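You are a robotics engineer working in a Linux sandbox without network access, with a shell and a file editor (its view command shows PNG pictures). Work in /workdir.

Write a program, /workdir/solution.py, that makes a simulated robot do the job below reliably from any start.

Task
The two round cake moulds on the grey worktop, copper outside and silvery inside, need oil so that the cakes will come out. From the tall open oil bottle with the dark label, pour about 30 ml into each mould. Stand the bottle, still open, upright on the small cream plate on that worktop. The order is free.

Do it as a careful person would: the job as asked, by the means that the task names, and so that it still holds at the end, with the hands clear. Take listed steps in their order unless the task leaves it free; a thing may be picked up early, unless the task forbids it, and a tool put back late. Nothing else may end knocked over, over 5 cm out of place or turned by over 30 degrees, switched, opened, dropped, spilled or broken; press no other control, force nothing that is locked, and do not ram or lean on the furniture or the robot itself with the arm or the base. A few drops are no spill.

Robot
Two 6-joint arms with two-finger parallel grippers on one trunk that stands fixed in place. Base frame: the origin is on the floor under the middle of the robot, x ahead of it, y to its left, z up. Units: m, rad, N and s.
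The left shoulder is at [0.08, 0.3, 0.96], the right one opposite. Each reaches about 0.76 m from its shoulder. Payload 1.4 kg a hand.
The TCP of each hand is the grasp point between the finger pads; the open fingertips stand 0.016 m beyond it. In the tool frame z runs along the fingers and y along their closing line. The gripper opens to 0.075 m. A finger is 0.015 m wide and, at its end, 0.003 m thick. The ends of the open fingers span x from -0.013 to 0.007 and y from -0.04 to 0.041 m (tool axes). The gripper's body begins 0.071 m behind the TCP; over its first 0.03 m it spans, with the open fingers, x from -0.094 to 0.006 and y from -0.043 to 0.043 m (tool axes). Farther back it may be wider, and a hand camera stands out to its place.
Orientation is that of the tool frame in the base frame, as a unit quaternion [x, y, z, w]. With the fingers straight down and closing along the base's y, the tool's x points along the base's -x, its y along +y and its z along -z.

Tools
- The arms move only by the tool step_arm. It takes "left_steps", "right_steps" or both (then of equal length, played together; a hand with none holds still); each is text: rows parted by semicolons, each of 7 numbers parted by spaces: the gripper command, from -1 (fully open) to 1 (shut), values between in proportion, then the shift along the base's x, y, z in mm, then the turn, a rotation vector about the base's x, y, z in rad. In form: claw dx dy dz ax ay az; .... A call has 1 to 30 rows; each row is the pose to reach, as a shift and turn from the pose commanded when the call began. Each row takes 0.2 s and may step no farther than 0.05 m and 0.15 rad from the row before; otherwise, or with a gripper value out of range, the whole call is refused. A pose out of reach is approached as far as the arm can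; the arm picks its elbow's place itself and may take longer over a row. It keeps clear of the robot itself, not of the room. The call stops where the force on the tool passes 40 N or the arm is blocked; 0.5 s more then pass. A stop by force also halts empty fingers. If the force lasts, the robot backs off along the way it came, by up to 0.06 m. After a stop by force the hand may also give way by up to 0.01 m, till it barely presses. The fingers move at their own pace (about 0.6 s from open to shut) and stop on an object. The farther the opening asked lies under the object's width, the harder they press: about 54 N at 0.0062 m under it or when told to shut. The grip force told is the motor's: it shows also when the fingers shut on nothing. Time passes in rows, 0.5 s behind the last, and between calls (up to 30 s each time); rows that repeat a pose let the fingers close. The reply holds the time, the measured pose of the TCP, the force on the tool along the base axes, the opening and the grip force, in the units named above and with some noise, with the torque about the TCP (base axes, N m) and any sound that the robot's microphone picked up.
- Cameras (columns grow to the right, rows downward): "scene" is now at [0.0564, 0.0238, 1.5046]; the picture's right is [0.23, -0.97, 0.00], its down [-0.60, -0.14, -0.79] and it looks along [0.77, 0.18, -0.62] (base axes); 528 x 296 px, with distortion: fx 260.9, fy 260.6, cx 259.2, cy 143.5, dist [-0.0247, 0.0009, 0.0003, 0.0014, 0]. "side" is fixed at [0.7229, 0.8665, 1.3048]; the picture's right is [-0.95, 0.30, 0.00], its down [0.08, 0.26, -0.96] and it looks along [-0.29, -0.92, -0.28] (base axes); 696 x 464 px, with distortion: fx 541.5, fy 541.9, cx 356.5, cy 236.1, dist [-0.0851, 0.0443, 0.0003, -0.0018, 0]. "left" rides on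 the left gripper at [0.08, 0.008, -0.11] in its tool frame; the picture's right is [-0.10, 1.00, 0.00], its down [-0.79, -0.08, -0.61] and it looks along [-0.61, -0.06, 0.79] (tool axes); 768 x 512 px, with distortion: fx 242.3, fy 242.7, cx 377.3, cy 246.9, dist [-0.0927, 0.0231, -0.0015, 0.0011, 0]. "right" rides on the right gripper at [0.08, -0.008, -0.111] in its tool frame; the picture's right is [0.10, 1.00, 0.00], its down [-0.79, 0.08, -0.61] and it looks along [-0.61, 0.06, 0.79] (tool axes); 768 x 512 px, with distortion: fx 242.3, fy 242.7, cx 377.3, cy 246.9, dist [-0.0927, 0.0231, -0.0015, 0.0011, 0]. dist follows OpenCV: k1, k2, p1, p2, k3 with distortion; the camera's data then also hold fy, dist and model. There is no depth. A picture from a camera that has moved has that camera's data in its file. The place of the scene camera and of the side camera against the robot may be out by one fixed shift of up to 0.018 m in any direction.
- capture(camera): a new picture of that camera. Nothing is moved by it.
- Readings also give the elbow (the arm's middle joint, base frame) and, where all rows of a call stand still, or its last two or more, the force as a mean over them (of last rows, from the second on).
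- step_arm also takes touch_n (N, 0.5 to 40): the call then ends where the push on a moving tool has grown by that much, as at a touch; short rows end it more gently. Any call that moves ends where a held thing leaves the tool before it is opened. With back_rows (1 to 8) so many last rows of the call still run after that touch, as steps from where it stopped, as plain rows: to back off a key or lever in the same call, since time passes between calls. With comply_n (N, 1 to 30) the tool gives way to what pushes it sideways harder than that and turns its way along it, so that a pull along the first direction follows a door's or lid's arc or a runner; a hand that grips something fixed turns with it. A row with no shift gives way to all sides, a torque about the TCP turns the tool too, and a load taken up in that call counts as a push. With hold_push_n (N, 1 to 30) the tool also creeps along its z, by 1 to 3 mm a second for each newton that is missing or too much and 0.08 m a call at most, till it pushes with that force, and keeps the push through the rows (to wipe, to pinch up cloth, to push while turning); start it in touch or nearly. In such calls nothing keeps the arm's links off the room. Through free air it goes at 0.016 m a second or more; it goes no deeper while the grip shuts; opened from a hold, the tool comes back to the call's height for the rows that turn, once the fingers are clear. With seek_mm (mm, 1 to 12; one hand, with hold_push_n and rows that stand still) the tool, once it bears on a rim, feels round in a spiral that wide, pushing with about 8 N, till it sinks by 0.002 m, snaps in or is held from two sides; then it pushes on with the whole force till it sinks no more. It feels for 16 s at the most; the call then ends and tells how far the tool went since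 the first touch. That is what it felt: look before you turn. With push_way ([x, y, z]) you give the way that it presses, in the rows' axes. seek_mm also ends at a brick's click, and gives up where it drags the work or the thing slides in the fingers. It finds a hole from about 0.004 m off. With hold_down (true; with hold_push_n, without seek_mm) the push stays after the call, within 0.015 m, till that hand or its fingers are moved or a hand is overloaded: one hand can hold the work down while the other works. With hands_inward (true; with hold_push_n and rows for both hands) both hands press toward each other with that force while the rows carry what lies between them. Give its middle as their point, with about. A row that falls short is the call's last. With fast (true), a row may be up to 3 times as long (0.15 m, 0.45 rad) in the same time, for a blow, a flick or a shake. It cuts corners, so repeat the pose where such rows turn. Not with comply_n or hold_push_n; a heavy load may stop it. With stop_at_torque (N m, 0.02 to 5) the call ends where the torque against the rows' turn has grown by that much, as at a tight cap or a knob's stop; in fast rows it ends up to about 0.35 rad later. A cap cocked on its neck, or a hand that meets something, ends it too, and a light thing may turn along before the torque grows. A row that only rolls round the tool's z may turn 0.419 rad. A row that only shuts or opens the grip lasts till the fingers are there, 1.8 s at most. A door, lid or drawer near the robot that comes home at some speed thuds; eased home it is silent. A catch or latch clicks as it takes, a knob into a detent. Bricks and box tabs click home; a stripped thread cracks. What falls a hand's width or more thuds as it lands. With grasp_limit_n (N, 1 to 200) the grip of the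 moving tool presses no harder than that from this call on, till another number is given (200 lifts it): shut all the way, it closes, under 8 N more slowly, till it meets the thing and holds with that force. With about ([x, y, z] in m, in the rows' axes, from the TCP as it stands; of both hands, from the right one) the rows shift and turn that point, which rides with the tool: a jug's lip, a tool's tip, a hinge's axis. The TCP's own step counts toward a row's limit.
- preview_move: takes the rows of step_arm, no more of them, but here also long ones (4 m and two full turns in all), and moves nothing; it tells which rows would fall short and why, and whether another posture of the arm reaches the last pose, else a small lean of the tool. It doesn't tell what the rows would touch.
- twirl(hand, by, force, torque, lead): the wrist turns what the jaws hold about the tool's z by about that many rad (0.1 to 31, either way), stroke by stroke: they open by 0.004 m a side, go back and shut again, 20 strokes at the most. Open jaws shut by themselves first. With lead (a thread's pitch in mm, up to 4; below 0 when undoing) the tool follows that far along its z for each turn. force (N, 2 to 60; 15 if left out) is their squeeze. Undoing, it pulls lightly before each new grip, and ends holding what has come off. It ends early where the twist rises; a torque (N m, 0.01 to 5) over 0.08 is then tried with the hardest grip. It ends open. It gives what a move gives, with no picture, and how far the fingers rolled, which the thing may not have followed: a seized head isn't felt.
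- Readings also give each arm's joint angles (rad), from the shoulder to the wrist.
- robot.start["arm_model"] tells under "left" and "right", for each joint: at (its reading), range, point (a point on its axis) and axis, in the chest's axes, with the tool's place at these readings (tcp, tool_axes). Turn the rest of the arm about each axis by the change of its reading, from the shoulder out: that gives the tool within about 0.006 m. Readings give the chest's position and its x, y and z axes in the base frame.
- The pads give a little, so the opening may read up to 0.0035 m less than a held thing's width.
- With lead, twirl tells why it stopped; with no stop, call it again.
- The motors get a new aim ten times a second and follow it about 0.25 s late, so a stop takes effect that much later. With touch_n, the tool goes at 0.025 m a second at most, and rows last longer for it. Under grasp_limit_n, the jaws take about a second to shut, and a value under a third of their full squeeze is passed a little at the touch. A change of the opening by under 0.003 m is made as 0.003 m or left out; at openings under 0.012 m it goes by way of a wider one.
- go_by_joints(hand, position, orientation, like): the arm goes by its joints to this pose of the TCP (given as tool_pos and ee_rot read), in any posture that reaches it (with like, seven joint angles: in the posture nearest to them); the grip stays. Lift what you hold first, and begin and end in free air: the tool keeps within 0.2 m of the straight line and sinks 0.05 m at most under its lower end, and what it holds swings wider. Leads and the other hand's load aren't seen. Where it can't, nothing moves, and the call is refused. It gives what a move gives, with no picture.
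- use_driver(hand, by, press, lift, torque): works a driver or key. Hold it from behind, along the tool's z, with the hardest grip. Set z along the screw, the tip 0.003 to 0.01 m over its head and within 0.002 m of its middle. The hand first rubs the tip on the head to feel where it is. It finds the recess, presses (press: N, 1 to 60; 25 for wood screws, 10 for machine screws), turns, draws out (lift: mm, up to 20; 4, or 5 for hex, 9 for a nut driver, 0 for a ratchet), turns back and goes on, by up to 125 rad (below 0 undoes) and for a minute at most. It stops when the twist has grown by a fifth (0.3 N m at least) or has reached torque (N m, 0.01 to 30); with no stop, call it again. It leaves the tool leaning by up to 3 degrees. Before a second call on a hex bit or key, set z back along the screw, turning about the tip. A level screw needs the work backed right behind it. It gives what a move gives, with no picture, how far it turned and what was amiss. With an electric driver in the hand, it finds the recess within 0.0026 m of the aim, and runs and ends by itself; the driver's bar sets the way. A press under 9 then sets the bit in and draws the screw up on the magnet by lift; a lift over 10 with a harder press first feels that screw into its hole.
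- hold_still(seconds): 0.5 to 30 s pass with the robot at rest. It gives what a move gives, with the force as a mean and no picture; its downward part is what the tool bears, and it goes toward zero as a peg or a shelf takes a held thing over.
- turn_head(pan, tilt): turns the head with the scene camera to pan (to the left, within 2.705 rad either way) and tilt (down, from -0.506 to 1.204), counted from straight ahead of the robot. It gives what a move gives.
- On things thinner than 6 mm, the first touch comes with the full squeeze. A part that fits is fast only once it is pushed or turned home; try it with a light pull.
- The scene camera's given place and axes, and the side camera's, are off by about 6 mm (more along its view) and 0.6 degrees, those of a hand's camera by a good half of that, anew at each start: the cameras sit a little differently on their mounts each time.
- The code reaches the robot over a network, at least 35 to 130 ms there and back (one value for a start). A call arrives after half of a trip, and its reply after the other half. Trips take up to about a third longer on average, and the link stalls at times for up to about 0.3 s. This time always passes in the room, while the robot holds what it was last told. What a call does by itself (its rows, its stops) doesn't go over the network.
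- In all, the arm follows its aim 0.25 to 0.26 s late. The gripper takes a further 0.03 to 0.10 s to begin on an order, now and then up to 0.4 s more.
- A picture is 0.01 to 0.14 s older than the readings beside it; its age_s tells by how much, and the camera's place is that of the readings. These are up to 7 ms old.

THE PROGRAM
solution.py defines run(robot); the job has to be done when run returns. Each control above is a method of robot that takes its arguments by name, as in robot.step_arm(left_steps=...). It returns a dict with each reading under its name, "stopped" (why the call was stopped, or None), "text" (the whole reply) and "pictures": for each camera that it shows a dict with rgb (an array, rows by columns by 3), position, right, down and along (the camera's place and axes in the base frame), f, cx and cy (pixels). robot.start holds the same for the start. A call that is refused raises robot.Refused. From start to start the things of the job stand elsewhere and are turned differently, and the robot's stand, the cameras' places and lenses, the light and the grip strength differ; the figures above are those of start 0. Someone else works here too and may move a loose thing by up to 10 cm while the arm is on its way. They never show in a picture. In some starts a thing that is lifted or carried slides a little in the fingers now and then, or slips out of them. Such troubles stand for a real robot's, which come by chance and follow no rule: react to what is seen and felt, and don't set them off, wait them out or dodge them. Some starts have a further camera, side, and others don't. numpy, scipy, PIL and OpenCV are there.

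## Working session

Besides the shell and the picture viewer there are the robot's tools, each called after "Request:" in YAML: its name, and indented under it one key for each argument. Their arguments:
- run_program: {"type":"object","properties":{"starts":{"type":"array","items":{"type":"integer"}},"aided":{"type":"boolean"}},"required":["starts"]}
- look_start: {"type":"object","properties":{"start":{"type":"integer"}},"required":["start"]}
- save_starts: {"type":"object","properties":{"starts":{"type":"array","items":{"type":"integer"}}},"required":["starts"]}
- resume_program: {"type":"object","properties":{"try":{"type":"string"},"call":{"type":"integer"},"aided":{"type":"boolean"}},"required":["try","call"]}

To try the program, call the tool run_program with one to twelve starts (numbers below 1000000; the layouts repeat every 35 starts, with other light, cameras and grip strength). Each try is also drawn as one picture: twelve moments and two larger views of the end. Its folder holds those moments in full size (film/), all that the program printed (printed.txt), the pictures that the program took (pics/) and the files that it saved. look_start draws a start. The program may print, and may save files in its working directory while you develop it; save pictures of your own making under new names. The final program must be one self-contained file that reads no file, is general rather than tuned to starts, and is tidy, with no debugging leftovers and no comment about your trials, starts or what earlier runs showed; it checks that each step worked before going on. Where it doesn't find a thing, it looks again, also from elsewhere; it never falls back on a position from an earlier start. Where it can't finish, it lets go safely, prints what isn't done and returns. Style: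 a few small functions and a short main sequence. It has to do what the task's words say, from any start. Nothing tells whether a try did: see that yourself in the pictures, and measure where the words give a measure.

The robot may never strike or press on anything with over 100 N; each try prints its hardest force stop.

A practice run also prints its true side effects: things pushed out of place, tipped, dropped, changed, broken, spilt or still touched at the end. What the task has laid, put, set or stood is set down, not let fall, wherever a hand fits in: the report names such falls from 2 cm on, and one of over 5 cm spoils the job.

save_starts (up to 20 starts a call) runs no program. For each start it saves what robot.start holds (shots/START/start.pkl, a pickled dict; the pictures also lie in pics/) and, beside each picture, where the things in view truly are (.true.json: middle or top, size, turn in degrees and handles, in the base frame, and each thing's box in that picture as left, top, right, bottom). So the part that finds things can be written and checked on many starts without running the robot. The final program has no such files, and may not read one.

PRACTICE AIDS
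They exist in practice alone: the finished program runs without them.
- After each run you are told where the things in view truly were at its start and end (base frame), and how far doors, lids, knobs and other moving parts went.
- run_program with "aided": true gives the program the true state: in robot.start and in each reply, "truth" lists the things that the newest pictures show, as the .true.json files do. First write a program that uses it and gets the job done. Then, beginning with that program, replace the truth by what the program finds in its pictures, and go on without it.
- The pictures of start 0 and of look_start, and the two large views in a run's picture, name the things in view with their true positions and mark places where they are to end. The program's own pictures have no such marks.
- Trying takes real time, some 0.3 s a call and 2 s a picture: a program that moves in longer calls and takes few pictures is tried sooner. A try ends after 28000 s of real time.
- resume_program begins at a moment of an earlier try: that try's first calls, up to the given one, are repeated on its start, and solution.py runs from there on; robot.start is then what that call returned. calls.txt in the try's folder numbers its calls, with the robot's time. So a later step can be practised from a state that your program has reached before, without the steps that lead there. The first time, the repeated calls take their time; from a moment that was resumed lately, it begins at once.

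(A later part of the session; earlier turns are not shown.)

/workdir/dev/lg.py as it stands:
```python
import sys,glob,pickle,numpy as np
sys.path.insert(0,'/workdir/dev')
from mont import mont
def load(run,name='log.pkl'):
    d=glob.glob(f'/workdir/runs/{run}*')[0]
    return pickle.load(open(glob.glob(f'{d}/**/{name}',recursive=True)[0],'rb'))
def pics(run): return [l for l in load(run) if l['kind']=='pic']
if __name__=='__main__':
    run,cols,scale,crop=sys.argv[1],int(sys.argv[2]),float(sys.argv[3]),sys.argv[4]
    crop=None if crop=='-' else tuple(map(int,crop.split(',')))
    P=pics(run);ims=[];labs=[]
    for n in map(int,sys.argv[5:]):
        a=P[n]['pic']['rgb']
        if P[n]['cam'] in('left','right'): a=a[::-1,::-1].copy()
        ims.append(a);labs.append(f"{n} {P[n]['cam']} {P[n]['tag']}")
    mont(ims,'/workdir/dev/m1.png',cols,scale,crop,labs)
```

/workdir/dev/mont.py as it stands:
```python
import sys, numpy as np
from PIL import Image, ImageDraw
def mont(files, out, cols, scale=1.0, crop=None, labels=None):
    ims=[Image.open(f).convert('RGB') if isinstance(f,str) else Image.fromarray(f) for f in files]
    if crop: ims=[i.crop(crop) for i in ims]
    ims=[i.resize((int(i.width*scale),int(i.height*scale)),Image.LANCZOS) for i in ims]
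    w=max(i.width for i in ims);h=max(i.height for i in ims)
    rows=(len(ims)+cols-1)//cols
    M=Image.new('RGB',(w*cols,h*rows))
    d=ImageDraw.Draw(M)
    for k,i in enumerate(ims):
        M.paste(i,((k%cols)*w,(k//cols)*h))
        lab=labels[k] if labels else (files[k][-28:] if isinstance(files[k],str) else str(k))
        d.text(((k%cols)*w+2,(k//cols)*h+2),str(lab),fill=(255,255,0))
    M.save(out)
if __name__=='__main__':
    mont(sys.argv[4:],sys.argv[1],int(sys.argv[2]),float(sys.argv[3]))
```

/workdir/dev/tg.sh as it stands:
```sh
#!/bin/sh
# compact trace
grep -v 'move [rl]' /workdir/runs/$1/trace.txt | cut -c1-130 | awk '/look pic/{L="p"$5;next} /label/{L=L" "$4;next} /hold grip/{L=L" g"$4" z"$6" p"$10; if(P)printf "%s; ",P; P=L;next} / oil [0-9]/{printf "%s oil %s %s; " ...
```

```bash
cd /workdir && cat > dev/sm.sh <<'E'
#!/bin/sh
# one-line summaries of all runs with this prefix
for d in /workdir/runs/$1*; do
  echo "$(basename $d) calls $(wc -l < $d/calls.txt): $(grep 'LEFT\|DASH\|TROUBLE\|== pick' $d/trace.txt | awk '/LEFT/{printf "%s ",$3} /DASH/{printf "(%.1f) ",$5} /== pick/{printf "| "} /TROUBLE/{$2="";printf "[%s] ",substr($0,1,70)}')"
  echo "   grips: $(grep 'hold grip' $d/trace.txt | awk '{g=int($4+.5);z=int($6); if(NR==1||(g-a)^2>3||(z-b)^2>5){printf "%s/%s ",g,z;a=g;b=z}}') maxlag $(grep -o 'lag *[0-9]* *[0-9.]*' $d/trace.txt | awk '$3>m{m=$3}END{print m}')"
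done
E
sh dev/sm.sh 017
```

```text
017_start11 calls 251: | 155.6 (94.6) 144.9 (96.2) 124.7 125.4 (96.2) 112.2 (97.4) 96.0 [174.6  the plate wasn't found] | [253.8  the plate wasn't found] | [327.4  the plate wasn't found] | [405.6  the plate wasn't found] | [478.8  the plate wasn't found] | 
   grips: 117/0 115/0 123/-2 121/-5 118/6 118/-3 122/-4  maxlag 10.3
017_start29 calls 102: | 163.5 (94.1) 152.3 (95.7) 132.1 132.1 (95.7) 122.3 (97.5) 105.9 (96.4) 99.5 
   grips: 119/-18 128/-18 128/-22  maxlag 8.8
017_start32 calls 248: | [56.8  the right arm was stopped: stopped in row 17 (right hand): the h] | 152.8 (94.7) 145.6 (96.7) 119.0 [141.1  a mould is out of reach] | [213.4  a mould is out of reach] | [286.0  a mould is out of reach] | [354.7  the bottle has slid in the fingers] [374.3  the bottle isn't where it was] | [423.6  the right arm was stopped: stopped in row 16 (right hand): the ] | [470.5  a mould is out of reach] | [537.9  a mould is out of reach] | [607.6  the bottle has slid in the fingers] [628.1  the bottle isn't where it was] 
   grips: 122/0 129/-2 123/-2 131/0 125/-3  maxlag 9.4
```

Request:
run_program:
  starts: [32,48,40,42,43,54]
  aided: true

```text
start 32: the program ran to its end; ended at 242 s after 122 calls; force stops 0; side effects: none; picture: runs/018_start32/film.png
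truly, at the start (base frame, m): oil bottle middle [0.703, 0.009, 1.059], turned -43.0 degrees; copper cake mould middle [0.64, 0.33, 0.931], turned -90.0 degrees; copper cake mould middle [0.62, 0.15, 0.931], turned -90.0 degrees; dessert plate middle [0.588, -0.173, 0.901], turned 149.0 degrees; lid middle [0.55, 0.03, 0.898], turned -90.0 degrees; cutlery drawer middle [0.706, 0.342, 0.753], slid to 0.0 (shut 0.0, open 0.359); utensil drawer middle [0.706, -0.061, 0.753], slid to 0.0 (shut 0.0, open 0.359); lamp button middle [0.815, 0.325, 0.908], slid to -0.0 (shut 0.0, open 0.004); tea towel middle [0.746, -0.257, 1.126], its own corners [[0.709, -0.303, 0.891], [0.651, -0.303, 0.951], [0.743, -0.253, 1.495], [0.711, -0.191, 1.111]], 8% lying open; oven temperature dial middle [0.529, 0.7, 0.764], turned to 0.0 degrees (shut 0.0, open 260.0)
truly, at the end (base frame, m): oil bottle middle [0.577, -0.176, 1.064], turned -37.0 degrees; copper cake mould middle [0.64, 0.33, 0.931], turned -90.0 degrees; copper cake mould middle [0.62, 0.15, 0.931], turned -90.0 degrees; dessert plate middle [0.588, -0.173, 0.901], turned 149.0 degrees; oven temperature dial middle [0.529, 0.7, 0.764], turned to 0.0 degrees (shut 0.0, open 260.0); tea towel middle [0.746, -0.257, 1.126], its own corners [[0.709, -0.303, 0.891], [0.651, -0.303, 0.951], [0.743, -0.253, 1.495], [0.711, -0.191, 1.111]], 8% lying open
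truly, parts that move: cutlery drawer slides from 0 (shut) to 359 (open) mm: 0 at the start, 0 to 0 on the way, 0 at the end; utensil drawer slides from 0 (shut) to 359 (open) mm: 0 at the start, 0 to 0 on the way, 0 at the end; lamp button slides from 0 (shut) to 4 (open) mm: -0 at the start, -0 to -0 on the way, -0 at the end; oven temperature dial turns from 0 (shut) to 260 (open) degrees: 0 at the start, 0 to 0 on the way, 0 at the end
Done. The moulds got 28.1 and 32.1 ml.

start 48: the program ran to its end; ended at 192 s after 95 calls; force stops 0; side effects: none; picture: runs/018_start48/film.png
truly, at the start (base frame, m): oil bottle middle [0.697, -0.087, 1.059], turned -97.0 degrees; copper cake mould middle [0.7, 0.235, 0.931], turned 92.0 degrees; copper cake mould middle [0.67, 0.05, 0.931], turned -90.0 degrees; dessert plate middle [0.661, -0.27, 0.901], turned -128.0 degrees; lid middle [0.6, -0.07, 0.898], turned -90.0 degrees; hob four zone key middle [0.604, 0.59, 0.896], slid to -0.0 (shut 0.0, open 0.002); oven temperature dial middle [0.579, 0.6, 0.764], turned to 0.0 degrees (shut 0.0, open 260.0); hob three zone key middle [0.604, 0.63, 0.896], slid to -0.0 (shut 0.0, open 0.002); cutlery drawer middle [0.756, 0.242, 0.753], slid to 0.0 (shut 0.0, open 0.359); utensil drawer middle [0.756, -0.161, 0.753], slid to 0.0 (shut 0.0, open 0.359); hob two zone key middle [0.604, 0.67, 0.896], slid to -0.0 (shut 0.0, open 0.002)
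truly, at the end (base frame, m): oil bottle middle [0.656, -0.273, 1.064], turned -102.0 degrees; copper cake mould middle [0.7, 0.235, 0.931], turned 92.0 degrees; copper cake mould middle [0.67, 0.05, 0.931], turned -90.0 degrees; dessert plate middle [0.661, -0.27, 0.901], turned -128.0 degrees; hob four zone key middle [0.604, 0.59, 0.896], slid to -0.0 (shut 0.0, open 0.002); hob three zone key middle [0.604, 0.63, 0.896], slid to -0.0 (shut 0.0, open 0.002); oven temperature dial middle [0.579, 0.6, 0.764], turned to 0.0 degrees (shut 0.0, open 260.0); hob two zone key middle [0.604, 0.67, 0.896], slid to -0.0 (shut 0.0, open 0.002); hob one zone key middle [0.604, 0.71, 0.896], slid to -0.0 (shut 0.0, open 0.002)
truly, parts that move: hob four zone key slides from 0 (shut) to 2 (open) mm: -0 at the start, -0 to -0 on the way, -0 at the end; oven temperature dial turns from 0 (shut) to 260 (open) degrees: 0 at the start, 0 to 0 on the way, 0 at the end; hob three zone key slides from 0 (shut) to 2 (open) mm: -0 at the start, -0 to -0 on the way, -0 at the end; cutlery drawer slides from 0 (shut) to 359 (open) mm: 0 at the start, 0 to 0 on the way, 0 at the end; utensil drawer slides from 0 (shut) to 359 (open) mm: 0 at the start, 0 to 0 on the way, 0 at the end; hob two zone key slides from 0 (shut) to 2 (open) mm: -0 at the start, -0 to -0 on the way, -0 at the end; hob one zone key slides from 0 (shut) to 2 (open) mm: -0 at the start, -0 to -0 on the way, -0 at the end; lamp button slides from 0 (shut) to 4 (open) mm: -0 at the start, -0 to -0 on the way, -0 at the end
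Done. The moulds got 28.7 and 29.1 ml.

start 40: the program ran to its end; ended at 206 s after 108 calls; force stops 0; side effects: none; picture: runs/018_start40/film.png
truly, at the start (base frame, m): oil bottle middle [0.716, -0.085, 1.059], turned -82.0 degrees; copper cake mould middle [0.69, 0.23, 0.931], turned -90.0 degrees; copper cake mould middle [0.662, 0.045, 0.931], turned 0.0 degrees; dessert plate middle [0.616, -0.271, 0.901], turned 178.0 degrees; lid middle [0.6, -0.07, 0.898], turned -90.0 degrees; hob four zone key middle [0.604, 0.59, 0.896], slid to -0.0 (shut 0.0, open 0.002); oven temperature dial middle [0.579, 0.6, 0.764], turned to 0.0 degrees (shut 0.0, open 260.0); cutlery drawer middle [0.756, 0.242, 0.753], slid to 0.0 (shut 0.0, open 0.359); hob three zone key middle [0.604, 0.63, 0.896], slid to -0.0 (shut 0.0, open 0.002); utensil drawer middle [0.756, -0.161, 0.753], slid to 0.0 (shut 0.0, open 0.359); hob two zone key middle [0.604, 0.67, 0.896], slid to -0.0 (shut 0.0, open 0.002)
truly, at the end (base frame, m): oil bottle middle [0.609, -0.273, 1.064], turned -91.0 degrees; copper cake mould middle [0.69, 0.23, 0.931], turned -90.0 degrees; copper cake mould middle [0.662, 0.045, 0.931], turned 0.0 degrees; dessert plate middle [0.616, -0.271, 0.901], turned 179.0 degrees; hob four zone key middle [0.604, 0.59, 0.896], slid to -0.0 (shut 0.0, open 0.002); hob three zone key middle [0.604, 0.63, 0.896], slid to -0.0 (shut 0.0, open 0.002); oven temperature dial middle [0.579, 0.6, 0.764], turned to 0.0 degrees (shut 0.0, open 260.0); hob two zone key middle [0.604, 0.67, 0.896], slid to -0.0 (shut 0.0, open 0.002); hob one zone key middle [0.604, 0.71, 0.896], slid to -0.0 (shut 0.0, open 0.002)
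truly, parts that move: hob four zone key slides from 0 (shut) to 2 (open) mm: -0 at the start, -0 to -0 on the way, -0 at the end; oven temperature dial turns from 0 (shut) to 260 (open) degrees: 0 at the start, 0 to 0 on the way, 0 at the end; cutlery drawer slides from 0 (shut) to 359 (open) mm: 0 at the start, 0 to 0 on the way, 0 at the end; hob three zone key slides from 0 (shut) to 2 (open) mm: -0 at the start, -0 to -0 on the way, -0 at the end; utensil drawer slides from 0 (shut) to 359 (open) mm: 0 at the start, 0 to 0 on the way, 0 at the end; hob two zone key slides from 0 (shut) to 2 (open) mm: -0 at the start, -0 to -0 on the way, -0 at the end; hob one zone key slides from 0 (shut) to 2 (open) mm: -0 at the start, -0 to -0 on the way, -0 at the end; lamp button slides from 0 (shut) to 4 (open) mm: -0 at the start, -0 to -0 on the way, -0 at the end
Done. The moulds got 30.8 and 30.9 ml.

start 42: the program ran to its end; ended at 206 s after 111 calls; force stops 0; side effects: none; picture: runs/018_start42/film.png
truly, at the start (base frame, m): oil bottle middle [0.73, -0.09, 1.059], turned -90.0 degrees; copper cake mould middle [0.69, 0.23, 0.931], turned -90.0 degrees; copper cake mould middle [0.67, 0.05, 0.931], turned -90.0 degrees; dessert plate middle [0.664, -0.263, 0.901], turned 136.0 degrees; lid middle [0.6, -0.07, 0.898], turned -90.0 degrees; hob four zone key middle [0.604, 0.59, 0.896], slid to -0.0 (shut 0.0, open 0.002); oven temperature dial middle [0.579, 0.6, 0.764], turned to 0.0 degrees (shut 0.0, open 260.0); cutlery drawer middle [0.756, 0.242, 0.753], slid to 0.0 (shut 0.0, open 0.359); hob three zone key middle [0.604, 0.63, 0.896], slid to -0.0 (shut 0.0, open 0.002); utensil drawer middle [0.756, -0.161, 0.753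], slid to 0.0 (shut 0.0, open 0.359); hob two zone key middle [0.604, 0.67, 0.896], slid to -0.0 (shut 0.0, open 0.002)
truly, at the end (base frame, m): oil bottle middle [0.663, -0.262, 1.064], turned -103.0 degrees; copper cake mould middle [0.69, 0.23, 0.931], turned -90.0 degrees; copper cake mould middle [0.67, 0.05, 0.931], turned -90.0 degrees; dessert plate middle [0.664, -0.263, 0.901], turned 136.0 degrees; hob four zone key middle [0.604, 0.59, 0.896], slid to -0.0 (shut 0.0, open 0.002); hob three zone key middle [0.604, 0.63, 0.896], slid to -0.0 (shut 0.0, open 0.002); oven temperature dial middle [0.579, 0.6, 0.764], turned to 0.0 degrees (shut 0.0, open 260.0); hob two zone key middle [0.604, 0.67, 0.896], slid to -0.0 (shut 0.0, open 0.002); hob one zone key middle [0.604, 0.71, 0.896], slid to -0.0 (shut 0.0, open 0.002)
truly, parts that move: hob four zone key slides from 0 (shut) to 2 (open) mm: -0 at the start, -0 to -0 on the way, -0 at the end; oven temperature dial turns from 0 (shut) to 260 (open) degrees: 0 at the start, 0 to 0 on the way, 0 at the end; cutlery drawer slides from 0 (shut) to 359 (open) mm: 0 at the start, 0 to 0 on the way, 0 at the end; hob three zone key slides from 0 (shut) to 2 (open) mm: -0 at the start, -0 to -0 on the way, -0 at the end; utensil drawer slides from 0 (shut) to 359 (open) mm: 0 at the start, 0 to 0 on the way, 0 at the end; hob two zone key slides from 0 (shut) to 2 (open) mm: -0 at the start, -0 to -0 on the way, -0 at the end; hob one zone key slides from 0 (shut) to 2 (open) mm: -0 at the start, -0 to -0 on the way, -0 at the end; lamp button slides from 0 (shut) to 4 (open) mm: -0 at the start, -0 to -0 on the way, -0 at the end
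Done. The moulds got 31.4 and 30.9 ml.

start 43: the program ran to its end; ended at 184 s after 102 calls; force stops 0; side effects: none; picture: runs/018_start43/film.png
truly, at the start (base frame, m): oil bottle middle [0.758, -0.189, 1.059], turned -42.0 degrees; copper cake mould middle [0.64, 0.18, 0.931], turned -90.0 degrees; copper cake mould middle [0.62, 0.0, 0.931], turned -90.0 degrees; dessert plate middle [0.6, -0.273, 0.901], turned -5.0 degrees; lid middle [0.55, -0.12, 0.898], turned -90.0 degrees; hob four zone key middle [0.554, 0.54, 0.896], slid to -0.0 (shut 0.0, open 0.002); oven temperature dial middle [0.529, 0.55, 0.764], turned to 0.0 degrees (shut 0.0, open 260.0); hob three zone key middle [0.554, 0.58, 0.896], slid to -0.0 (shut 0.0, open 0.002); utensil drawer middle [0.706, -0.211, 0.753], slid to 0.0 (shut 0.0, open 0.359); cutlery drawer middle [0.706, 0.192, 0.753], slid to 0.0 (shut 0.0, open 0.359); hob two zone key middle [0.554, 0.62, 0.896], slid to -0.0 (shut 0.0, open 0.002); hob one zone key middle [0.554, 0.66, 0.896], slid to -0.0 (shut 0.0, open 0.002); tea towel middle [0.746, -0.407, 1.126], its own corners [[0.709, -0.453, 0.891], [0.651, -0.453, 0.951], [0.743, -0.403, 1.495], [0.711, -0.341, 1.111]], 8% lying open; lamp button middle [0.815, 0.175, 0.908], slid to -0.0 (shut 0.0, open 0.004)
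truly, at the end (base frame, m): oil bottle middle [0.592, -0.27, 1.064], turned -44.0 degrees; copper cake mould middle [0.64, 0.18, 0.931], turned -90.0 degrees; copper cake mould middle [0.62, 0.0, 0.931], turned -90.0 degrees; dessert plate middle [0.6, -0.273, 0.901], turned -5.0 degrees; hob four zone key middle [0.554, 0.54, 0.896], slid to -0.0 (shut 0.0, open 0.002); hob three zone key middle [0.554, 0.58, 0.896], slid to -0.0 (shut 0.0, open 0.002); hob two zone key middle [0.554, 0.62, 0.896], slid to -0.0 (shut 0.0, open 0.002); oven temperature dial middle [0.529, 0.55, 0.764], turned to 0.0 degrees (shut 0.0, open 260.0); hob one zone key middle [0.554, 0.66, 0.896], slid to -0.0 (shut 0.0, open 0.002); lid middle [0.55, -0.12, 0.898], turned -90.0 degrees; tea towel middle [0.746, -0.407, 1.126], its own corners [[0.709, -0.453, 0.891], [0.651, -0.453, 0.951], [0.743, -0.403, 1.495], [0.711, -0.341, 1.111]], 8% lying open
truly, parts that move: hob four zone key slides from 0 (shut) to 2 (open) mm: -0 at the start, -0 to -0 on the way, -0 at the end; oven temperature dial turns from 0 (shut) to 260 (open) degrees: 0 at the start, 0 to 0 on the way, 0 at the end; hob three zone key slides from 0 (shut) to 2 (open) mm: -0 at the start, -0 to -0 on the way, -0 at the end; utensil drawer slides from 0 (shut) to 359 (open) mm: 0 at the start, 0 to 0 on the way, 0 at the end; cutlery drawer slides from 0 (shut) to 359 (open) mm: 0 at the start, 0 to 0 on the way, 0 at the end; hob two zone key slides from 0 (shut) to 2 (open) mm: -0 at the start, -0 to -0 on the way, -0 at the end; hob one zone key slides from 0 (shut) to 2 (open) mm: -0 at the start, -0 to -0 on the way, -0 at the end; lamp button slides from 0 (shut) to 4 (open) mm: -0 at the start, -0 to -0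 on the way, -0 at the end
Done. The moulds got 28.1 and 28.4 ml.

start 54: the program ran to its end; ended at 823 s after 332 calls; force stops 0; side effects: none; picture: runs/018_start54/film.png
truly, at the start (base frame, m): oil bottle middle [0.698, -0.084, 1.059], turned 81.0 degrees; copper cake mould middle [0.596, 0.289, 0.931], turned -90.0 degrees; copper cake mould middle [0.549, 0.096, 0.931], turned -177.0 degrees; dessert plate middle [0.526, -0.205, 0.901], turned 86.0 degrees; cutlery drawer middle [0.656, 0.292, 0.753], slid to 0.0 (shut 0.0, open 0.359); lid middle [0.5, -0.02, 0.898], turned -90.0 degrees; utensil drawer middle [0.656, -0.111, 0.753], slid to 0.0 (shut 0.0, open 0.359); lamp button middle [0.765, 0.275, 0.908], slid to -0.0 (shut 0.0, open 0.004); tea towel middle [0.696, -0.307, 1.126], its own corners [[0.659, -0.353, 0.891], [0.601, -0.353, 0.951], [0.693, -0.303, 1.495], [0.661, -0.241, 1.111]], 8% lying open; oven temperature dial middle [0.479, 0.65, 0.764], turned to 0.0 degrees (shut 0.0, open 260.0); battery table lamp middle [0.809, 0.275, 1.036], turned -90.0 degrees; kitchen roll middle [0.75, 0.035, 1.002], turned -90.0 degrees
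truly, at the end (base frame, m): oil bottle middle [0.525, -0.203, 1.064], turned 70.0 degrees; copper cake mould middle [0.596, 0.289, 0.931], turned -90.0 degrees; copper cake mould middle [0.549, 0.096, 0.931], turned -177.0 degrees; dessert plate middle [0.526, -0.205, 0.901], turned 86.0 degrees; oven temperature dial middle [0.479, 0.65, 0.764], turned to 0.0 degrees (shut 0.0, open 260.0); tea towel middle [0.696, -0.307, 1.126], its own corners [[0.659, -0.353, 0.891], [0.601, -0.353, 0.951], [0.693, -0.303, 1.495], [0.661, -0.241, 1.111]], 8% lying open
truly, parts that move: cutlery drawer slides from 0 (shut) to 359 (open) mm: 0 at the start, 0 to 0 on the way, 0 at the end; utensil drawer slides from 0 (shut) to 359 (open) mm: 0 at the start, 0 to 0 on the way, 0 at the end; lamp button slides from 0 (shut) to 4 (open) mm: -0 at the start, -0 to -0 on the way, -0 at the end; oven temperature dial turns from 0 (shut) to 260 (open) degrees: 0 at the start, 0 to 0 on the way, 0 at the end
Trouble: the bottle has slid in the fingers.
Trouble: the bottle has slid in the fingers.
Trouble: the bottle has slid in the fingers.
Trouble: the bottle has slid in the fingers.
Trouble: the bottle has slid in the fingers.
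Trouble: the bottle has slid in the fingers.
Trouble: the bottle has slid in the fingers.
Trouble: the bottle has slid in the fingers.
Trouble: the bottle has slid in the fingers.
Trouble: the bottle has slid in the fingers.
Not done: a mould has only 11 ml; a mould has only 0 ml.
```

```bash
cd /workdir && sh dev/sm.sh 018; sh dev/tg.sh 018_start54 | head -60
```

```text
018_start32 calls 122: | 153.2 (94.8) 141.7 (95.6) 125.1 124.8 (96.3) 108.2 (96.8) 97.8 (95.6) 97.1 (96.0) 92.7 
   grips: 125/-4 126/-1 125/-4 127/-2  maxlag 8.9
018_start40 calls 108: | 152.3 (94.8) 140.6 (95.7) 126.0 (94.5) 121.5 122.1 (96.4) 109.8 (97.2) 98.3 (96.7) 91.2 
   grips: 119/-3 118/1 119/-3  maxlag 9.4
018_start42 calls 111: | 139.2 (95.6) 126.6 (96.4) 112.4 (95.1) 107.8 108.2 (97.0) 98.2 (98.0) 77.3 
   grips: 122/-3 120/-5 117/-5 122/-9  maxlag 8.7
018_start43 calls 102: | 162.5 (94.2) 153.8 (95.2) 137.5 (94.3) 134.3 135.1 (96.3) 122.9 (97.1) 106.7 
   grips: 120/-6 121/-3  maxlag 9.9
018_start48 calls 95: | 133.6 (95.9) 117.6 (96.5) 104.9 105.3 (97.3) 92.7 (98.1) 77.7 (96.5) 76.2 
   grips: 120/-2 116/-9  maxlag 9.0
018_start54 calls 332: | [58.3  the bottle has slid in the fingers] | [142.9  the bottle has slid in the fingers] | [219.5  the bottle has slid in the fingers] | [294.8  the bottle has slid in the fingers] | [371.8  the bottle has slid in the fingers] | [451.2  the bottle has slid in the fingers] | [526.7  the bottle has slid in the fingers] | [603.5  the bottle has slid in the fingers] | [682.6  the bottle has slid in the fingers] | 163.9 (94.1) 152.6 (95.0) [787.5  the bottle has slid in the fingers] 
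   grips: 123/-18 129/-18 123/-18 127/-13 135/-24 121/-13 127/-16 121/-15 129/-24 125/-15 133/-24  maxlag 9.6
 0.0 == recover
 9.2 mount [ 4. -2. -7.]
 9.2 == survey
 12.9 s 1 bottle 0.692 -0.083 e[-6. 1.] 0.40
 12.9 s 2 plate 0.517 -0.204 e[-9. 1.] 0.88
m e[-4. 2.] 0.91 0.590 0.291 e[-6. 2.] 0.91; 19.7 s 4 plate 0.534 -0.208 e[ 8. -3.] 0.90
m e[3. 2.] 0.56; m e[ 0. -3.] 0.44; 19.7 == pick_up
 23.0 standing e [ 8.7 -4.1] z 0.8899 phi 155 sc 0.48
 32.0 standing e [ 6.5 -2.5] z 0.8912 phi 165 sc 0.63
 40.8 standing e [ 1.1 -3.9] z 0.8883 phi 160 sc 0.41
 58.3 TROUBLE the bottle has slid in the fingers
 58.3 == recover
 58.3 == stand_on_plate
 62.5 s 9 plate 0.529 -0.206 e[ 3. -1.] 0.89
 62.5 == set_down
 83.8 == let_go
 92.0 standing e [ 3.1 -3. ] z 0.8935 phi 155 sc 0.51
 101.2 s 13 plate 0.530 -0.209 e[ 4. -4.] 0.47
 101.2 == pick_up
 104.3 standing e [ 5. -1.6] z 0.8948 phi 155 sc 0.45
 112.8 standing e [ 3.3 -2.6] z 0.8933 phi 155 sc 0.48
 120.8 standing e [23.3 2.8] z 0.9058 phi 165 sc 0.35
p17 31/07 g123.2 z-18.1 p7.4; 142.9 TROUBLE the bottle has slid in the fingers
 142.9 == recover
 142.9 == stand_on_plate
 146.5 s 19 plate 0.529 -0.206 e[ 3. -1.] 0.84
 146.5 == set_down
 158.9 == let_go
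 167.0 standing e [ 3.5 -3.3] z 0.8935 phi 165 sc 0.52
 175.7 s 23 plate 0.529 -0.207 e[ 3. -2.] 0.48
 175.7 == pick_up
 179.0 standing e [ 6.3 -2.6] z 0.8955 phi 155 sc 0.45
 187.2 standing e [ 3.9 -3.7] z 0.8940 phi 155 sc 0.52
 196.1 standing e [24.5 2.3] z 0.9065 phi 165 sc 0.37
p27 55/06 g128.9 z-18.3 p6.5; 219.5 TROUBLE the bottle has slid in the fingers
 219.5 == recover
 219.5 == stand_on_plate
 223.6 s 29 plate 0.529 -0.207 e[ 3. -2.] 0.84
 223.6 == set_down
 235.7 == let_go
 243.9 standing e [ 4.1 -3.3] z 0.8935 phi 155 sc 0.50
 253.3 s 33 plate 0.530 -0.209 e[ 4. -4.] 0.46
 253.3 == pick_up
 256.2 standing e [ 6.5 -2.2] z 0.8955 phi 165 sc 0.47
 264.7 standing e [ 4.9 -3.6] z 0.8940 phi 155 sc 0.52
 273.3 standing e [24.1 2.6] z 0.9051 phi 165 sc 0.34
p37 30/07 g123.4 z-18.2 p7.7; 294.8 TROUBLE the bottle has slid in the fingers
 294.8 == recover
 294.8 == stand_on_plate
 298.4 s 39 plate 0.529 -0.207 e[ 3. -2.] 0.83
 298.4 == set_down
 310.7 == let_go
 318.7 standing e [ 3.8 -3. ] z 0.8928 phi 155 sc 0.51
 328.7 s 43 plate 0.529 -0.207 e[ 3. -2.] 0.45
 328.7 == pick_up
 331.8 standing e [ 7.7 -1.3] z 0.8962 phi 165 sc 0.44
 340.5 standing e [ 4.1 -0.6] z 0.8933 phi 150 sc 0.49
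 349.6 standing e [24.4 3.2] z 0.9065 phi 165 sc 0.32
p47 25/09 g126.5 z-13.7 p3.8; 371.8 TROUBLE the bottle has slid in the fingers
 371.8 == recover
```

```bash
cd /workdir && cat dev/ov2.py; cat dev/t21.py; grep -n 'look pic\|standing' runs/018_start54/trace.txt | head -24 | cut -c1-170
```

```text
exec(open('/workdir/dev/ov.py').read().split("if __name__=='__main__':\n    ims")[0])
def gauge(l,nx):
    v=tview(l);axis=nx['axis'];mid=nx['foot']-axis*(nx['foot']@axis);g=GRIP_HEIGHT+np.arange(-0.007,0.03,0.0001)
    e=Cylinder(v,mid,axis).label_edge(l['facing'],LABEL_LOW-g);c=Cylinder(v,mid-g[e.argmax()]*axis,axis)
    up=Rot.from_quat(l['tool'][1]).inv().apply(UP);L=np.arange(0.01,0.1,0.0001);e=c.oil_edge(up,L)
    return v,c,up,L[e.argmax()],e
def show(l,nx,S=2):
    v,c,up,lev,e=gauge(l,nx)
    im=cv2.resize(np.uint8(255*(v.rgb/255.)**0.7),None,fx=S,fy=S,interpolation=cv2.INTER_CUBIC)
    for a,col in ((np.linspace(-1.3,1.3,20),(255,0,0)),(np.linspace(1.4,4.9,24),(0,0,255))):
        rise=(c.wall(a,np.zeros(1),BORE)-c.foot)@up/(c.axis@up);draw(im,v,c.wall(a,lev-rise,BORE+.0007),col,S)
    return im[::-1,::-1].copy(),'%.1f cam%+.1f'%(lev*ML_PER_M,(v.at-c.foot-lev*c.axis)@up*1e3)
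if __name__=='__main__':
    ims=[];labs=[]
    for a in sys.argv[2:]:
        run,ks=a.split(':');P=pics(run)
        for k in map(int,ks.split(',')):
            nx=[l for l in P[k+1:k+3] if 'foot' in l];im,lab=show(P[k],nx[0] if nx else P[k])
            ims.append(im[620:,500:900]);labs.append(f'{k} {lab}')
    mont(ims,'/workdir/dev/m1.png',int(sys.argv[1]),1,None,labs)
exec(open('/workdir/dev/t19.py').read().split("D=np.arange")[0])
rng=np.random.default_rng(0)
def see(v,g):
    sc,f,phi=fit_standing(v,g,np.arange(-0.11,0.07,0.003),np.linspace(-0.018,0.018,5))
    return fit_standing(v,f,np.arange(-0.004,0.004,0.0007),[0])
for run,ks,d0,z0 in CASES[int(sys.argv[1])::2]:
    P=pics(run);out=[]
    for k in ks:
        v=wview(P[k]);T=tr(P[k]);u=unit((T-v.at)*[1,1,0]);sd=np.cross(UP,u);T=T+d0*1e-3*u
        t=time.process_time();sc,f,phi=see(v,T+np.r_[rng.uniform(-.015,.015,2),0.004*(k>20)]);t=time.process_time()-t
        s2=see(v,T+sd*rng.choice([-1,1])*rng.uniform(.035,.1))[0] if k==ks[0] or k==ks[-1] else 0
        out.append('%d:%.0f/%.0f %.0f° %.2f'%(k,(f-T)@u*1e3,(f[2]-z0)*1e3,np.degrees(phi),sc)+(' (%.2f)'%s2 if s2 else ''))
    print(run,' | '.join(out),'t%.1f'%t)
6:   9.2 c4 look pic 0 bias [-1.  -0.2 -0.6]  ([0.698, -0.084, 1.059], 0, [0.89, 1.228])
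13:  19.7 c11 look pic 4 bias [-0.7  0.3 -1.3]  ([0.698, -0.084, 1.059], 0, [0.89, 1.228])
19:  23.0 c13 look pic 5 bias [-0.6  0.1 -1.3]  ([0.698, -0.084, 1.059], 0, [0.89, 1.228])
20:  23.0    standing e [ 8.7 -4.1] z 0.8899 phi 155 sc 0.48
22:  32.0 c15 look pic 6 bias [-0.4 -0.1 -1.3]  ([0.698, -0.084, 1.059], 0, [0.89, 1.228])
23:  32.0    standing e [ 6.5 -2.5] z 0.8912 phi 165 sc 0.63
25:  40.8 c17 look pic 7 bias [-0.4  0.1 -1.3]  ([0.698, -0.084, 1.059], 0, [0.89, 1.228])
26:  40.8    standing e [ 1.1 -3.9] z 0.8883 phi 160 sc 0.41
30:  58.3 c22 look pic 8 bias [-0.1  0.  -1.3]  ([0.613, -0.102, 1.167], 2, [0.997, 1.337])
39:  65.5 c26 look pic 10 bias [-0.1  0.1 -1. ]  ([0.527, -0.2, 1.183], 0, [1.013, 1.352])
51:  83.8 c38 look pic 11 bias [-0.3  0.2 -1.1]  ([0.528, -0.204, 1.064], 1, [0.895, 1.234])
55:  92.0 c42 look pic 12 bias [-0.5  0.1 -1.2]  ([0.526, -0.205, 1.064], 0, [0.895, 1.233])
56:  92.0    standing e [ 3.1 -3. ] z 0.8935 phi 155 sc 0.51
61: 104.3 c46 look pic 14 bias [-1.4  0.2 -1.2]  ([0.526, -0.205, 1.064], 0, [0.895, 1.233])
62: 104.3    standing e [ 5.  -1.6] z 0.8948 phi 155 sc 0.45
64: 112.8 c48 look pic 15 bias [-0.7  0.2 -1.1]  ([0.526, -0.205, 1.064], 0, [0.895, 1.233])
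65: 112.8    standing e [ 3.3 -2.6] z 0.8933 phi 155 sc 0.48
67: 120.8 c50 look pic 16 bias [-0.6  0.2 -1.1]  ([0.526, -0.205, 1.064], 0, [0.895, 1.233])
68: 120.8    standing e [23.3  2.8] z 0.9058 phi 165 sc 0.35
72: 138.9 c55 look pic 17 bias [-0.1  0.2 -1.1]  ([0.432, -0.213, 1.169], 1, [1.0, 1.339])
76: 142.9 c57 look pic 18 bias [-0.1  0.2 -1.1] [-0.  -0.3 -0. ] ([0.503, -0.091, 1.159], 47, [1.014, 1.305])
85: 149.9 c61 look pic 20 bias [-0.1  0.2 -1.1]  ([0.529, -0.2, 1.104], 1, [0.934, 1.274])
91: 158.9 c67 look pic 21 bias [-0.3  0.2 -1.2]  ([0.529, -0.203, 1.064], 1, [0.895, 1.234])
95: 167.0 c71 look pic 22 bias [-0.7  0.1 -1.2]  ([0.526, -0.203, 1.064], 0, [0.895, 1.233])
```

```bash
cd /workdir && cat dev/t19.py | head -30; python dev/lg.py 018_start54 3 0.66 - 6 7 8 16 17 18
```

```text
exec(open('/workdir/dev/t14.py').read().split("if __name__")[0])
CASES=[('016_start10',(5,6,7),4,.895),('016_start10',(45,46,47,41,52),0,.895),('016_start29',(5,6,7),-12,.896),('016_start29',(46,49,50,51,66,67,68,69,74,75,77,78,79),-13,.896),
('016_start32',(5,6,7),-8,.893),('015_start3',(5,6,7),5,.889),('006_start8',(2,3),-6,.899),('006_start14',(2,3),-2,.892),('006_start16',(2,3),-10,.9),('006_start25',(2,3),0,.889),('013_start10',(22,25),-1,.894)]
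D=np.arange(-0.07,0.09,0.002);Z=np.arange(-0.02,0.0201,0.0007);FA=np.radians(np.arange(0,360,5))
H=np.r_[np.linspace(0.012,0.05,12),np.linspace(0.06,0.18,18),np.linspace(0.19,0.33,30)]
out=[]
for run,ks,d0,z0 in CASES:
    P=pics(run)
    for k in ks:
        v=wview(P[k]);T=tr(P[k]);u=unit((T-v.at)*[1,1,0]);sd=np.cross(UP,u);T=(T+d0*1e-3*u)*[1,1,0]+z0*UP
        S=np.arange(-0.012,0.012,0.0003);T=T+S[outline_score(v,T+S[:,None]*sd,H).argmax()]*sd
        r,g,b=np.moveaxis(v.colour,-1,0);amber=np.tanh(np.clip(r-b,0,None)/0.5)
        top=[];bot=[];ol=[];foot=[];by=[]
        for d in D:
            c=Cylinder(v,T+d*u,UP);cv=c.cover(FA)
            top.append((-c.steps(LABEL_HIGH+Z)[0]-0.25)@cv.T);bot.append((c.steps(LABEL_LOW+Z)[0]-0.25)@cv.T)
            S=np.arange(-0.002,0.002,0.0004);F=(c.foot+S[:,None]*sd+Z[::7,None,None]*UP).reshape(-1,3)
            e=np.array([v.contrast(outline(v,F,H,pixels=o-1.2),outline(v,F,H,pixels=o+1.2)) for o in (0,2.5,4,6)]).reshape(4,len(Z[::7]),-1)
            j=e[0].argmax(1);e=e[:,np.arange(len(j)),j];ol.append([np.interp(Z,Z[::7],x) for x in e])
            a=np.linspace(-1,1,16);f=lambda dz:v.sample(amber,c.wall(a,Z[:,None]+dz,0.029))
            foot.append(np.nan_to_num(f(0.005)-f(-0.002)).mean(1))
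        out.append(dict(name=f'{run[1:3]}_{run[9:]}_{k}',dist=np.linalg.norm((T-v.at)[:2]),z0=z0,plate=k>20,top=np.array(top),bot=np.array(bot),ol=np.array(ol),foot=np.array(foot)))
pickle.dump((D,Z,FA,out),open('/workdir/dev/stand.pkl','wb'))
```

View /workdir/dev/m1.png

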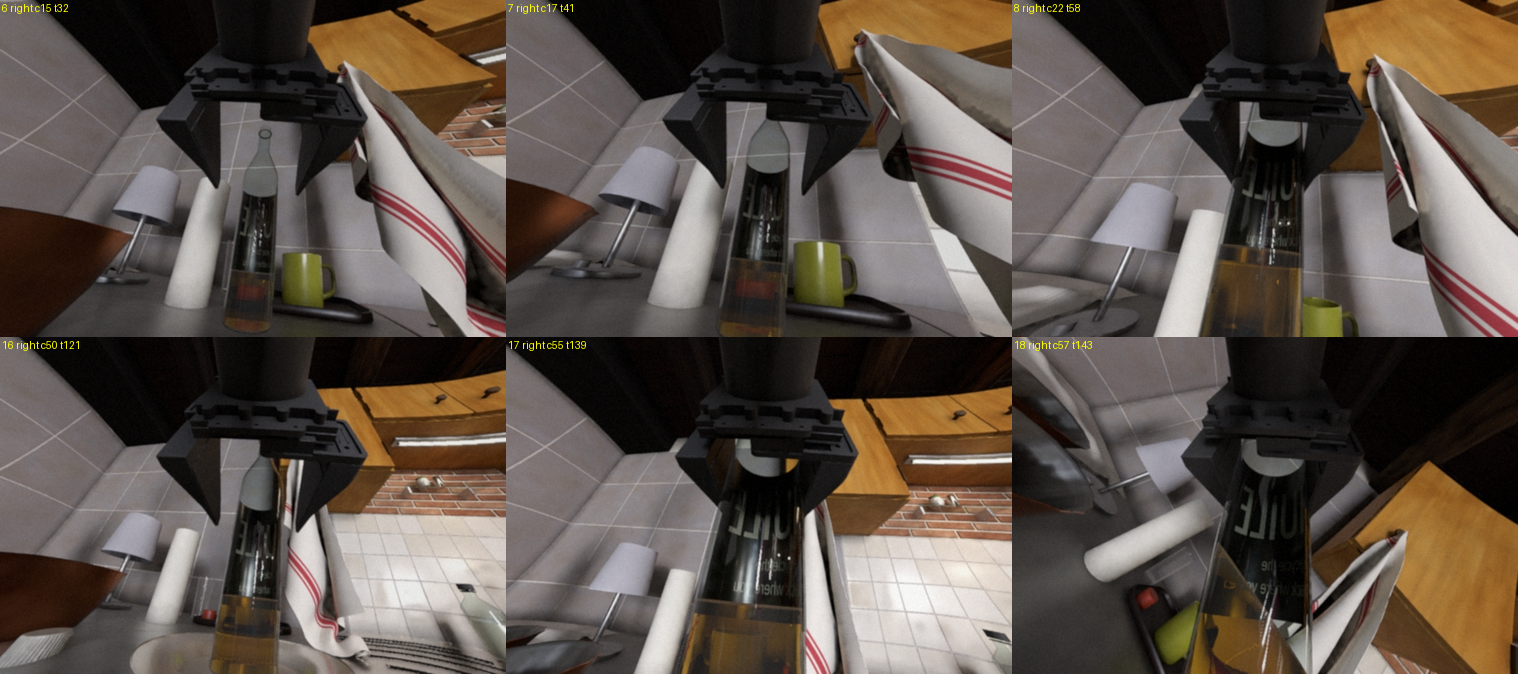

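```bash
cd /workdir && cat dev/ov.py; cat dev/t14.py | head -20; sed -n 26,36p runs/018_start54/trace.txt | cut -c1-200; sed -n 68,82p runs/018_start54/trace.txt | cut -c1-200;  python dev/lg.py 018_start54 4 2 280,130,470,512 7 8 16 17
```

```text
exec(open('/workdir/dev/t14.py').read().split("if __name__")[0])
from mont import mont
def tview(l):
    v=wview(l);v.into(np.array(l['tool'][0]),Rot.from_quat(l['tool'][1]));return v
def px(v,P):
    P=np.asarray(P).reshape(-1,3);loc=(P-v.at)@v.axes.as_matrix()
    return cv2.projectPoints(loc,np.zeros(3),np.zeros(3),v.lens,v.dist)[0][:,0]
def draw(im,v,P,col,S):
    for u in px(v,P): cv2.circle(im,(int((u[0]+.5)*S),int((u[1]+.5)*S)),1,col,-1)
def held(l,nxt=None,S=2):
    v=tview(l);src=nxt or l;c=Cylinder(v,src['foot'],src['axis'])
    im=cv2.resize(np.uint8(255*(v.rgb/255.)**0.7),None,fx=S,fy=S,interpolation=cv2.INTER_CUBIC)
    a=np.arccos(RADIUS/c.distance)
    for s in(-1,1): draw(im,v,c.wall(np.array([s*a]),np.linspace(0,.13,14)[:,None]),(255,0,255),S)
    draw(im,v,c.wall(np.linspace(-a,a,12),np.array([LABEL_LOW])),(0,255,0),S)
    draw(im,v,c.wall(np.linspace(a,2*np.pi-a,24),np.array([LABEL_LOW])),(0,255,255),S)
    return im[::-1,::-1].copy()
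if __name__=='__main__':
    ims=[];labs=[]
    for a in sys.argv[2:]:
        run,ks=a.split(':');P=pics(run)
        for k in map(int,ks.split(',')):
            nx=[l for l in P[k+1:k+3] if 'foot' in l]
            ims.append(held(P[k],nx[0] if nx else None)[380:,500:1000]);labs.append(f'{run} {k}')
    mont(ims,'/workdir/dev/m1.png',int(sys.argv[1]),0.8,None,labs)
exec(open('/workdir/dev/t8.py').read().split('for n in (8')[0])
def wview(l):
    v=View(l['pic']);v.at=np.array(l['at']);v.axes=Rot.from_quat(l['axes']) if np.shape(l['axes'])==(4,) else Rot.from_matrix(l['axes']);return v
def tr(l): return np.r_[[t for t in l['truth'] if t['name']=='oil bottle'][0]['centre'][:2],0.89]
SETS=[(f'006_start{n}',1,(2,3)) for n in (8,10,14,16,25,29)]+[('014_start10',4,(5,6)),('013_start10',4,(7,22,25)),('014_start3',4,(5,7))]
if __name__=='__main__':
  for run,o,ks in SETS:
    P=pics(run);v=wview(P[o]);T=tr(P[o])
    print(run,'over',*['%s %.2f'%((p-T)[:2]*1e3,s) for p,s in search(v,bottle_score,T+[0.01,0.01,0],(0.1,0.1))])
    for k in ks:
        v=wview(P[k]);T=tr(P[k]);u=unit((T-v.at)*[1,1,0]);out=[]
        for d in (-0.06,0,0.06):
            t=time.process_time();f,phi,sc=fit_standing(v,T+d*u);t=time.process_time()-t
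            b=Cylinder(v,f,UP);lab=((b.steps(np.array([LABEL_LOW]))[0]-b.steps(np.array([LABEL_HIGH]))[0]-0.5)@b.cover(phi))[0]
            e=outline_score(v,f[None],np.r_[np.linspace(0.015,0.05,12),np.linspace(0.19,0.33,40)])[0]
            out.append('%4.0f %.2f %.2f %.2f'%((f-T)@u*1e3,sc,lab,e))
        print('   ',k,' | '.join(out),'t%.1f'%t, *['%s %.2f'%((p-T)[:2]*1e3,s) for p,s in search(v,bottle_score,T+[0.01,0.01,0],(0.1,0.1))])
  40.8    standing e [ 1.1 -3.9] z 0.8883 phi 160 sc 0.41
  48.5 c18 move r 0 0.650 -0.098 1.012 err [ 0.3 -0.   1.4] [ 0.1 -0.3  0. ] dq [-0.  -0.   0.  -0.3 -0.  -0. ] lag 12  1.5 op 74.9
  50.8 c19 move r 0 0.702 -0.087 1.010 err [-0.8  0.2  1.1] [ 0.1  0.1 -0.1] dq [ 0.1 -0.2  0.1  0.2  0.2  0.1] lag 13  1.4 op 74.9
  58.3 c21 move r 1 0.614 -0.106 1.130 err [ 1.5 -1.  -9.4] [-0.5  1.4 -0.2] dq [-0.1  0.8 -0.2  1.   0.1  0. ] lag 50  9.0 op 60.5
  58.3 c22 look pic 8 bias [-0.1  0.  -1.3]  ([0.613, -0.102, 1.167], 2, [0.997, 1.337])
  58.3    label -0.0688 0.11/0.01
  58.3 TROUBLE the bottle has slid in the fingers
  58.3 == recover
  58.3 == stand_on_plate
  62.5 c23 move r 1 0.455 -0.324 1.204 err [  2.   -1.  -11.7] [0.4 1.8 0.1] dq [-0.3  0.7  0.6  0.5 -0.4  0. ] lag 48  9.6 op 60.5
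  62.5    search pic 9 plate_score 0.529 -0.206 e[ 3. -1.] 0.89
 120.8    standing e [23.3  2.8] z 0.9058 phi 165 sc 0.35
 129.6 c51 move r 0 0.500 -0.207 1.029 err [ 0.2  0.1 -1.1] [-0.2 -0.1 -0.1] dq [ 0.1  0.2  0.1 -0.4  0.2 -0.2] lag  8  1.3 op 74.9
 131.8 c52 move r 0 0.552 -0.202 1.028 err [-0.2 -0.6 -1. ] [-0.2  0.2 -0.1] dq [-0.   0.  -0.   0.3  0.1 -0.1] lag  7  1.0 op 74.9
 138.9 c54 move r 1 0.463 -0.213 1.130 err [-3.1 -1.   4. ] [ 0.3 -0.9 -0.2] dq [ 0.1 -1.   0.6 -0.6  0.3  0. ] lag 44  8.3 op 57.3
 138.9 c55 look pic 17 bias [-0.1  0.2 -1.1]  ([0.432, -0.213, 1.169], 1, [1.0, 1.339])
 138.9    label -0.0702 0.31/0.07
 138.9    hold grip 123.2 z -18.1 y -1.8 pitch 7.4 roll -0.0
 142.9 c56 move r 1 0.529 -0.124 1.130 err [ 0.4 -0.9  6.2] [ 1.2 -1.2  0. ] dq [-0.2 -0.3 -0.2 -0.8 -0.2  0.4] lag 24  4.1 op 57.3
 142.9 c57 look pic 18 bias [-0.1  0.2 -1.1] [-0.  -0.3 -0. ] ([0.503, -0.091, 1.159], 47, [1.014, 1.305])
 142.9    label -0.0785 0.32/0.05
 142.9 TROUBLE the bottle has slid in the fingers
 142.9 == recover
 142.9 == stand_on_plate
 146.5 c58 move r 1 0.480 -0.324 1.139 err [ 0.2  0.3 -1.6] [-0.1  0.6  0.2] dq [ 0.   0.2 -0.3  0.7 -0.1 -0.2] lag 40  8.1 op 57.3
 146.5    search pic 19 plate_score 0.529 -0.206 e[ 3. -1.] 0.84
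```

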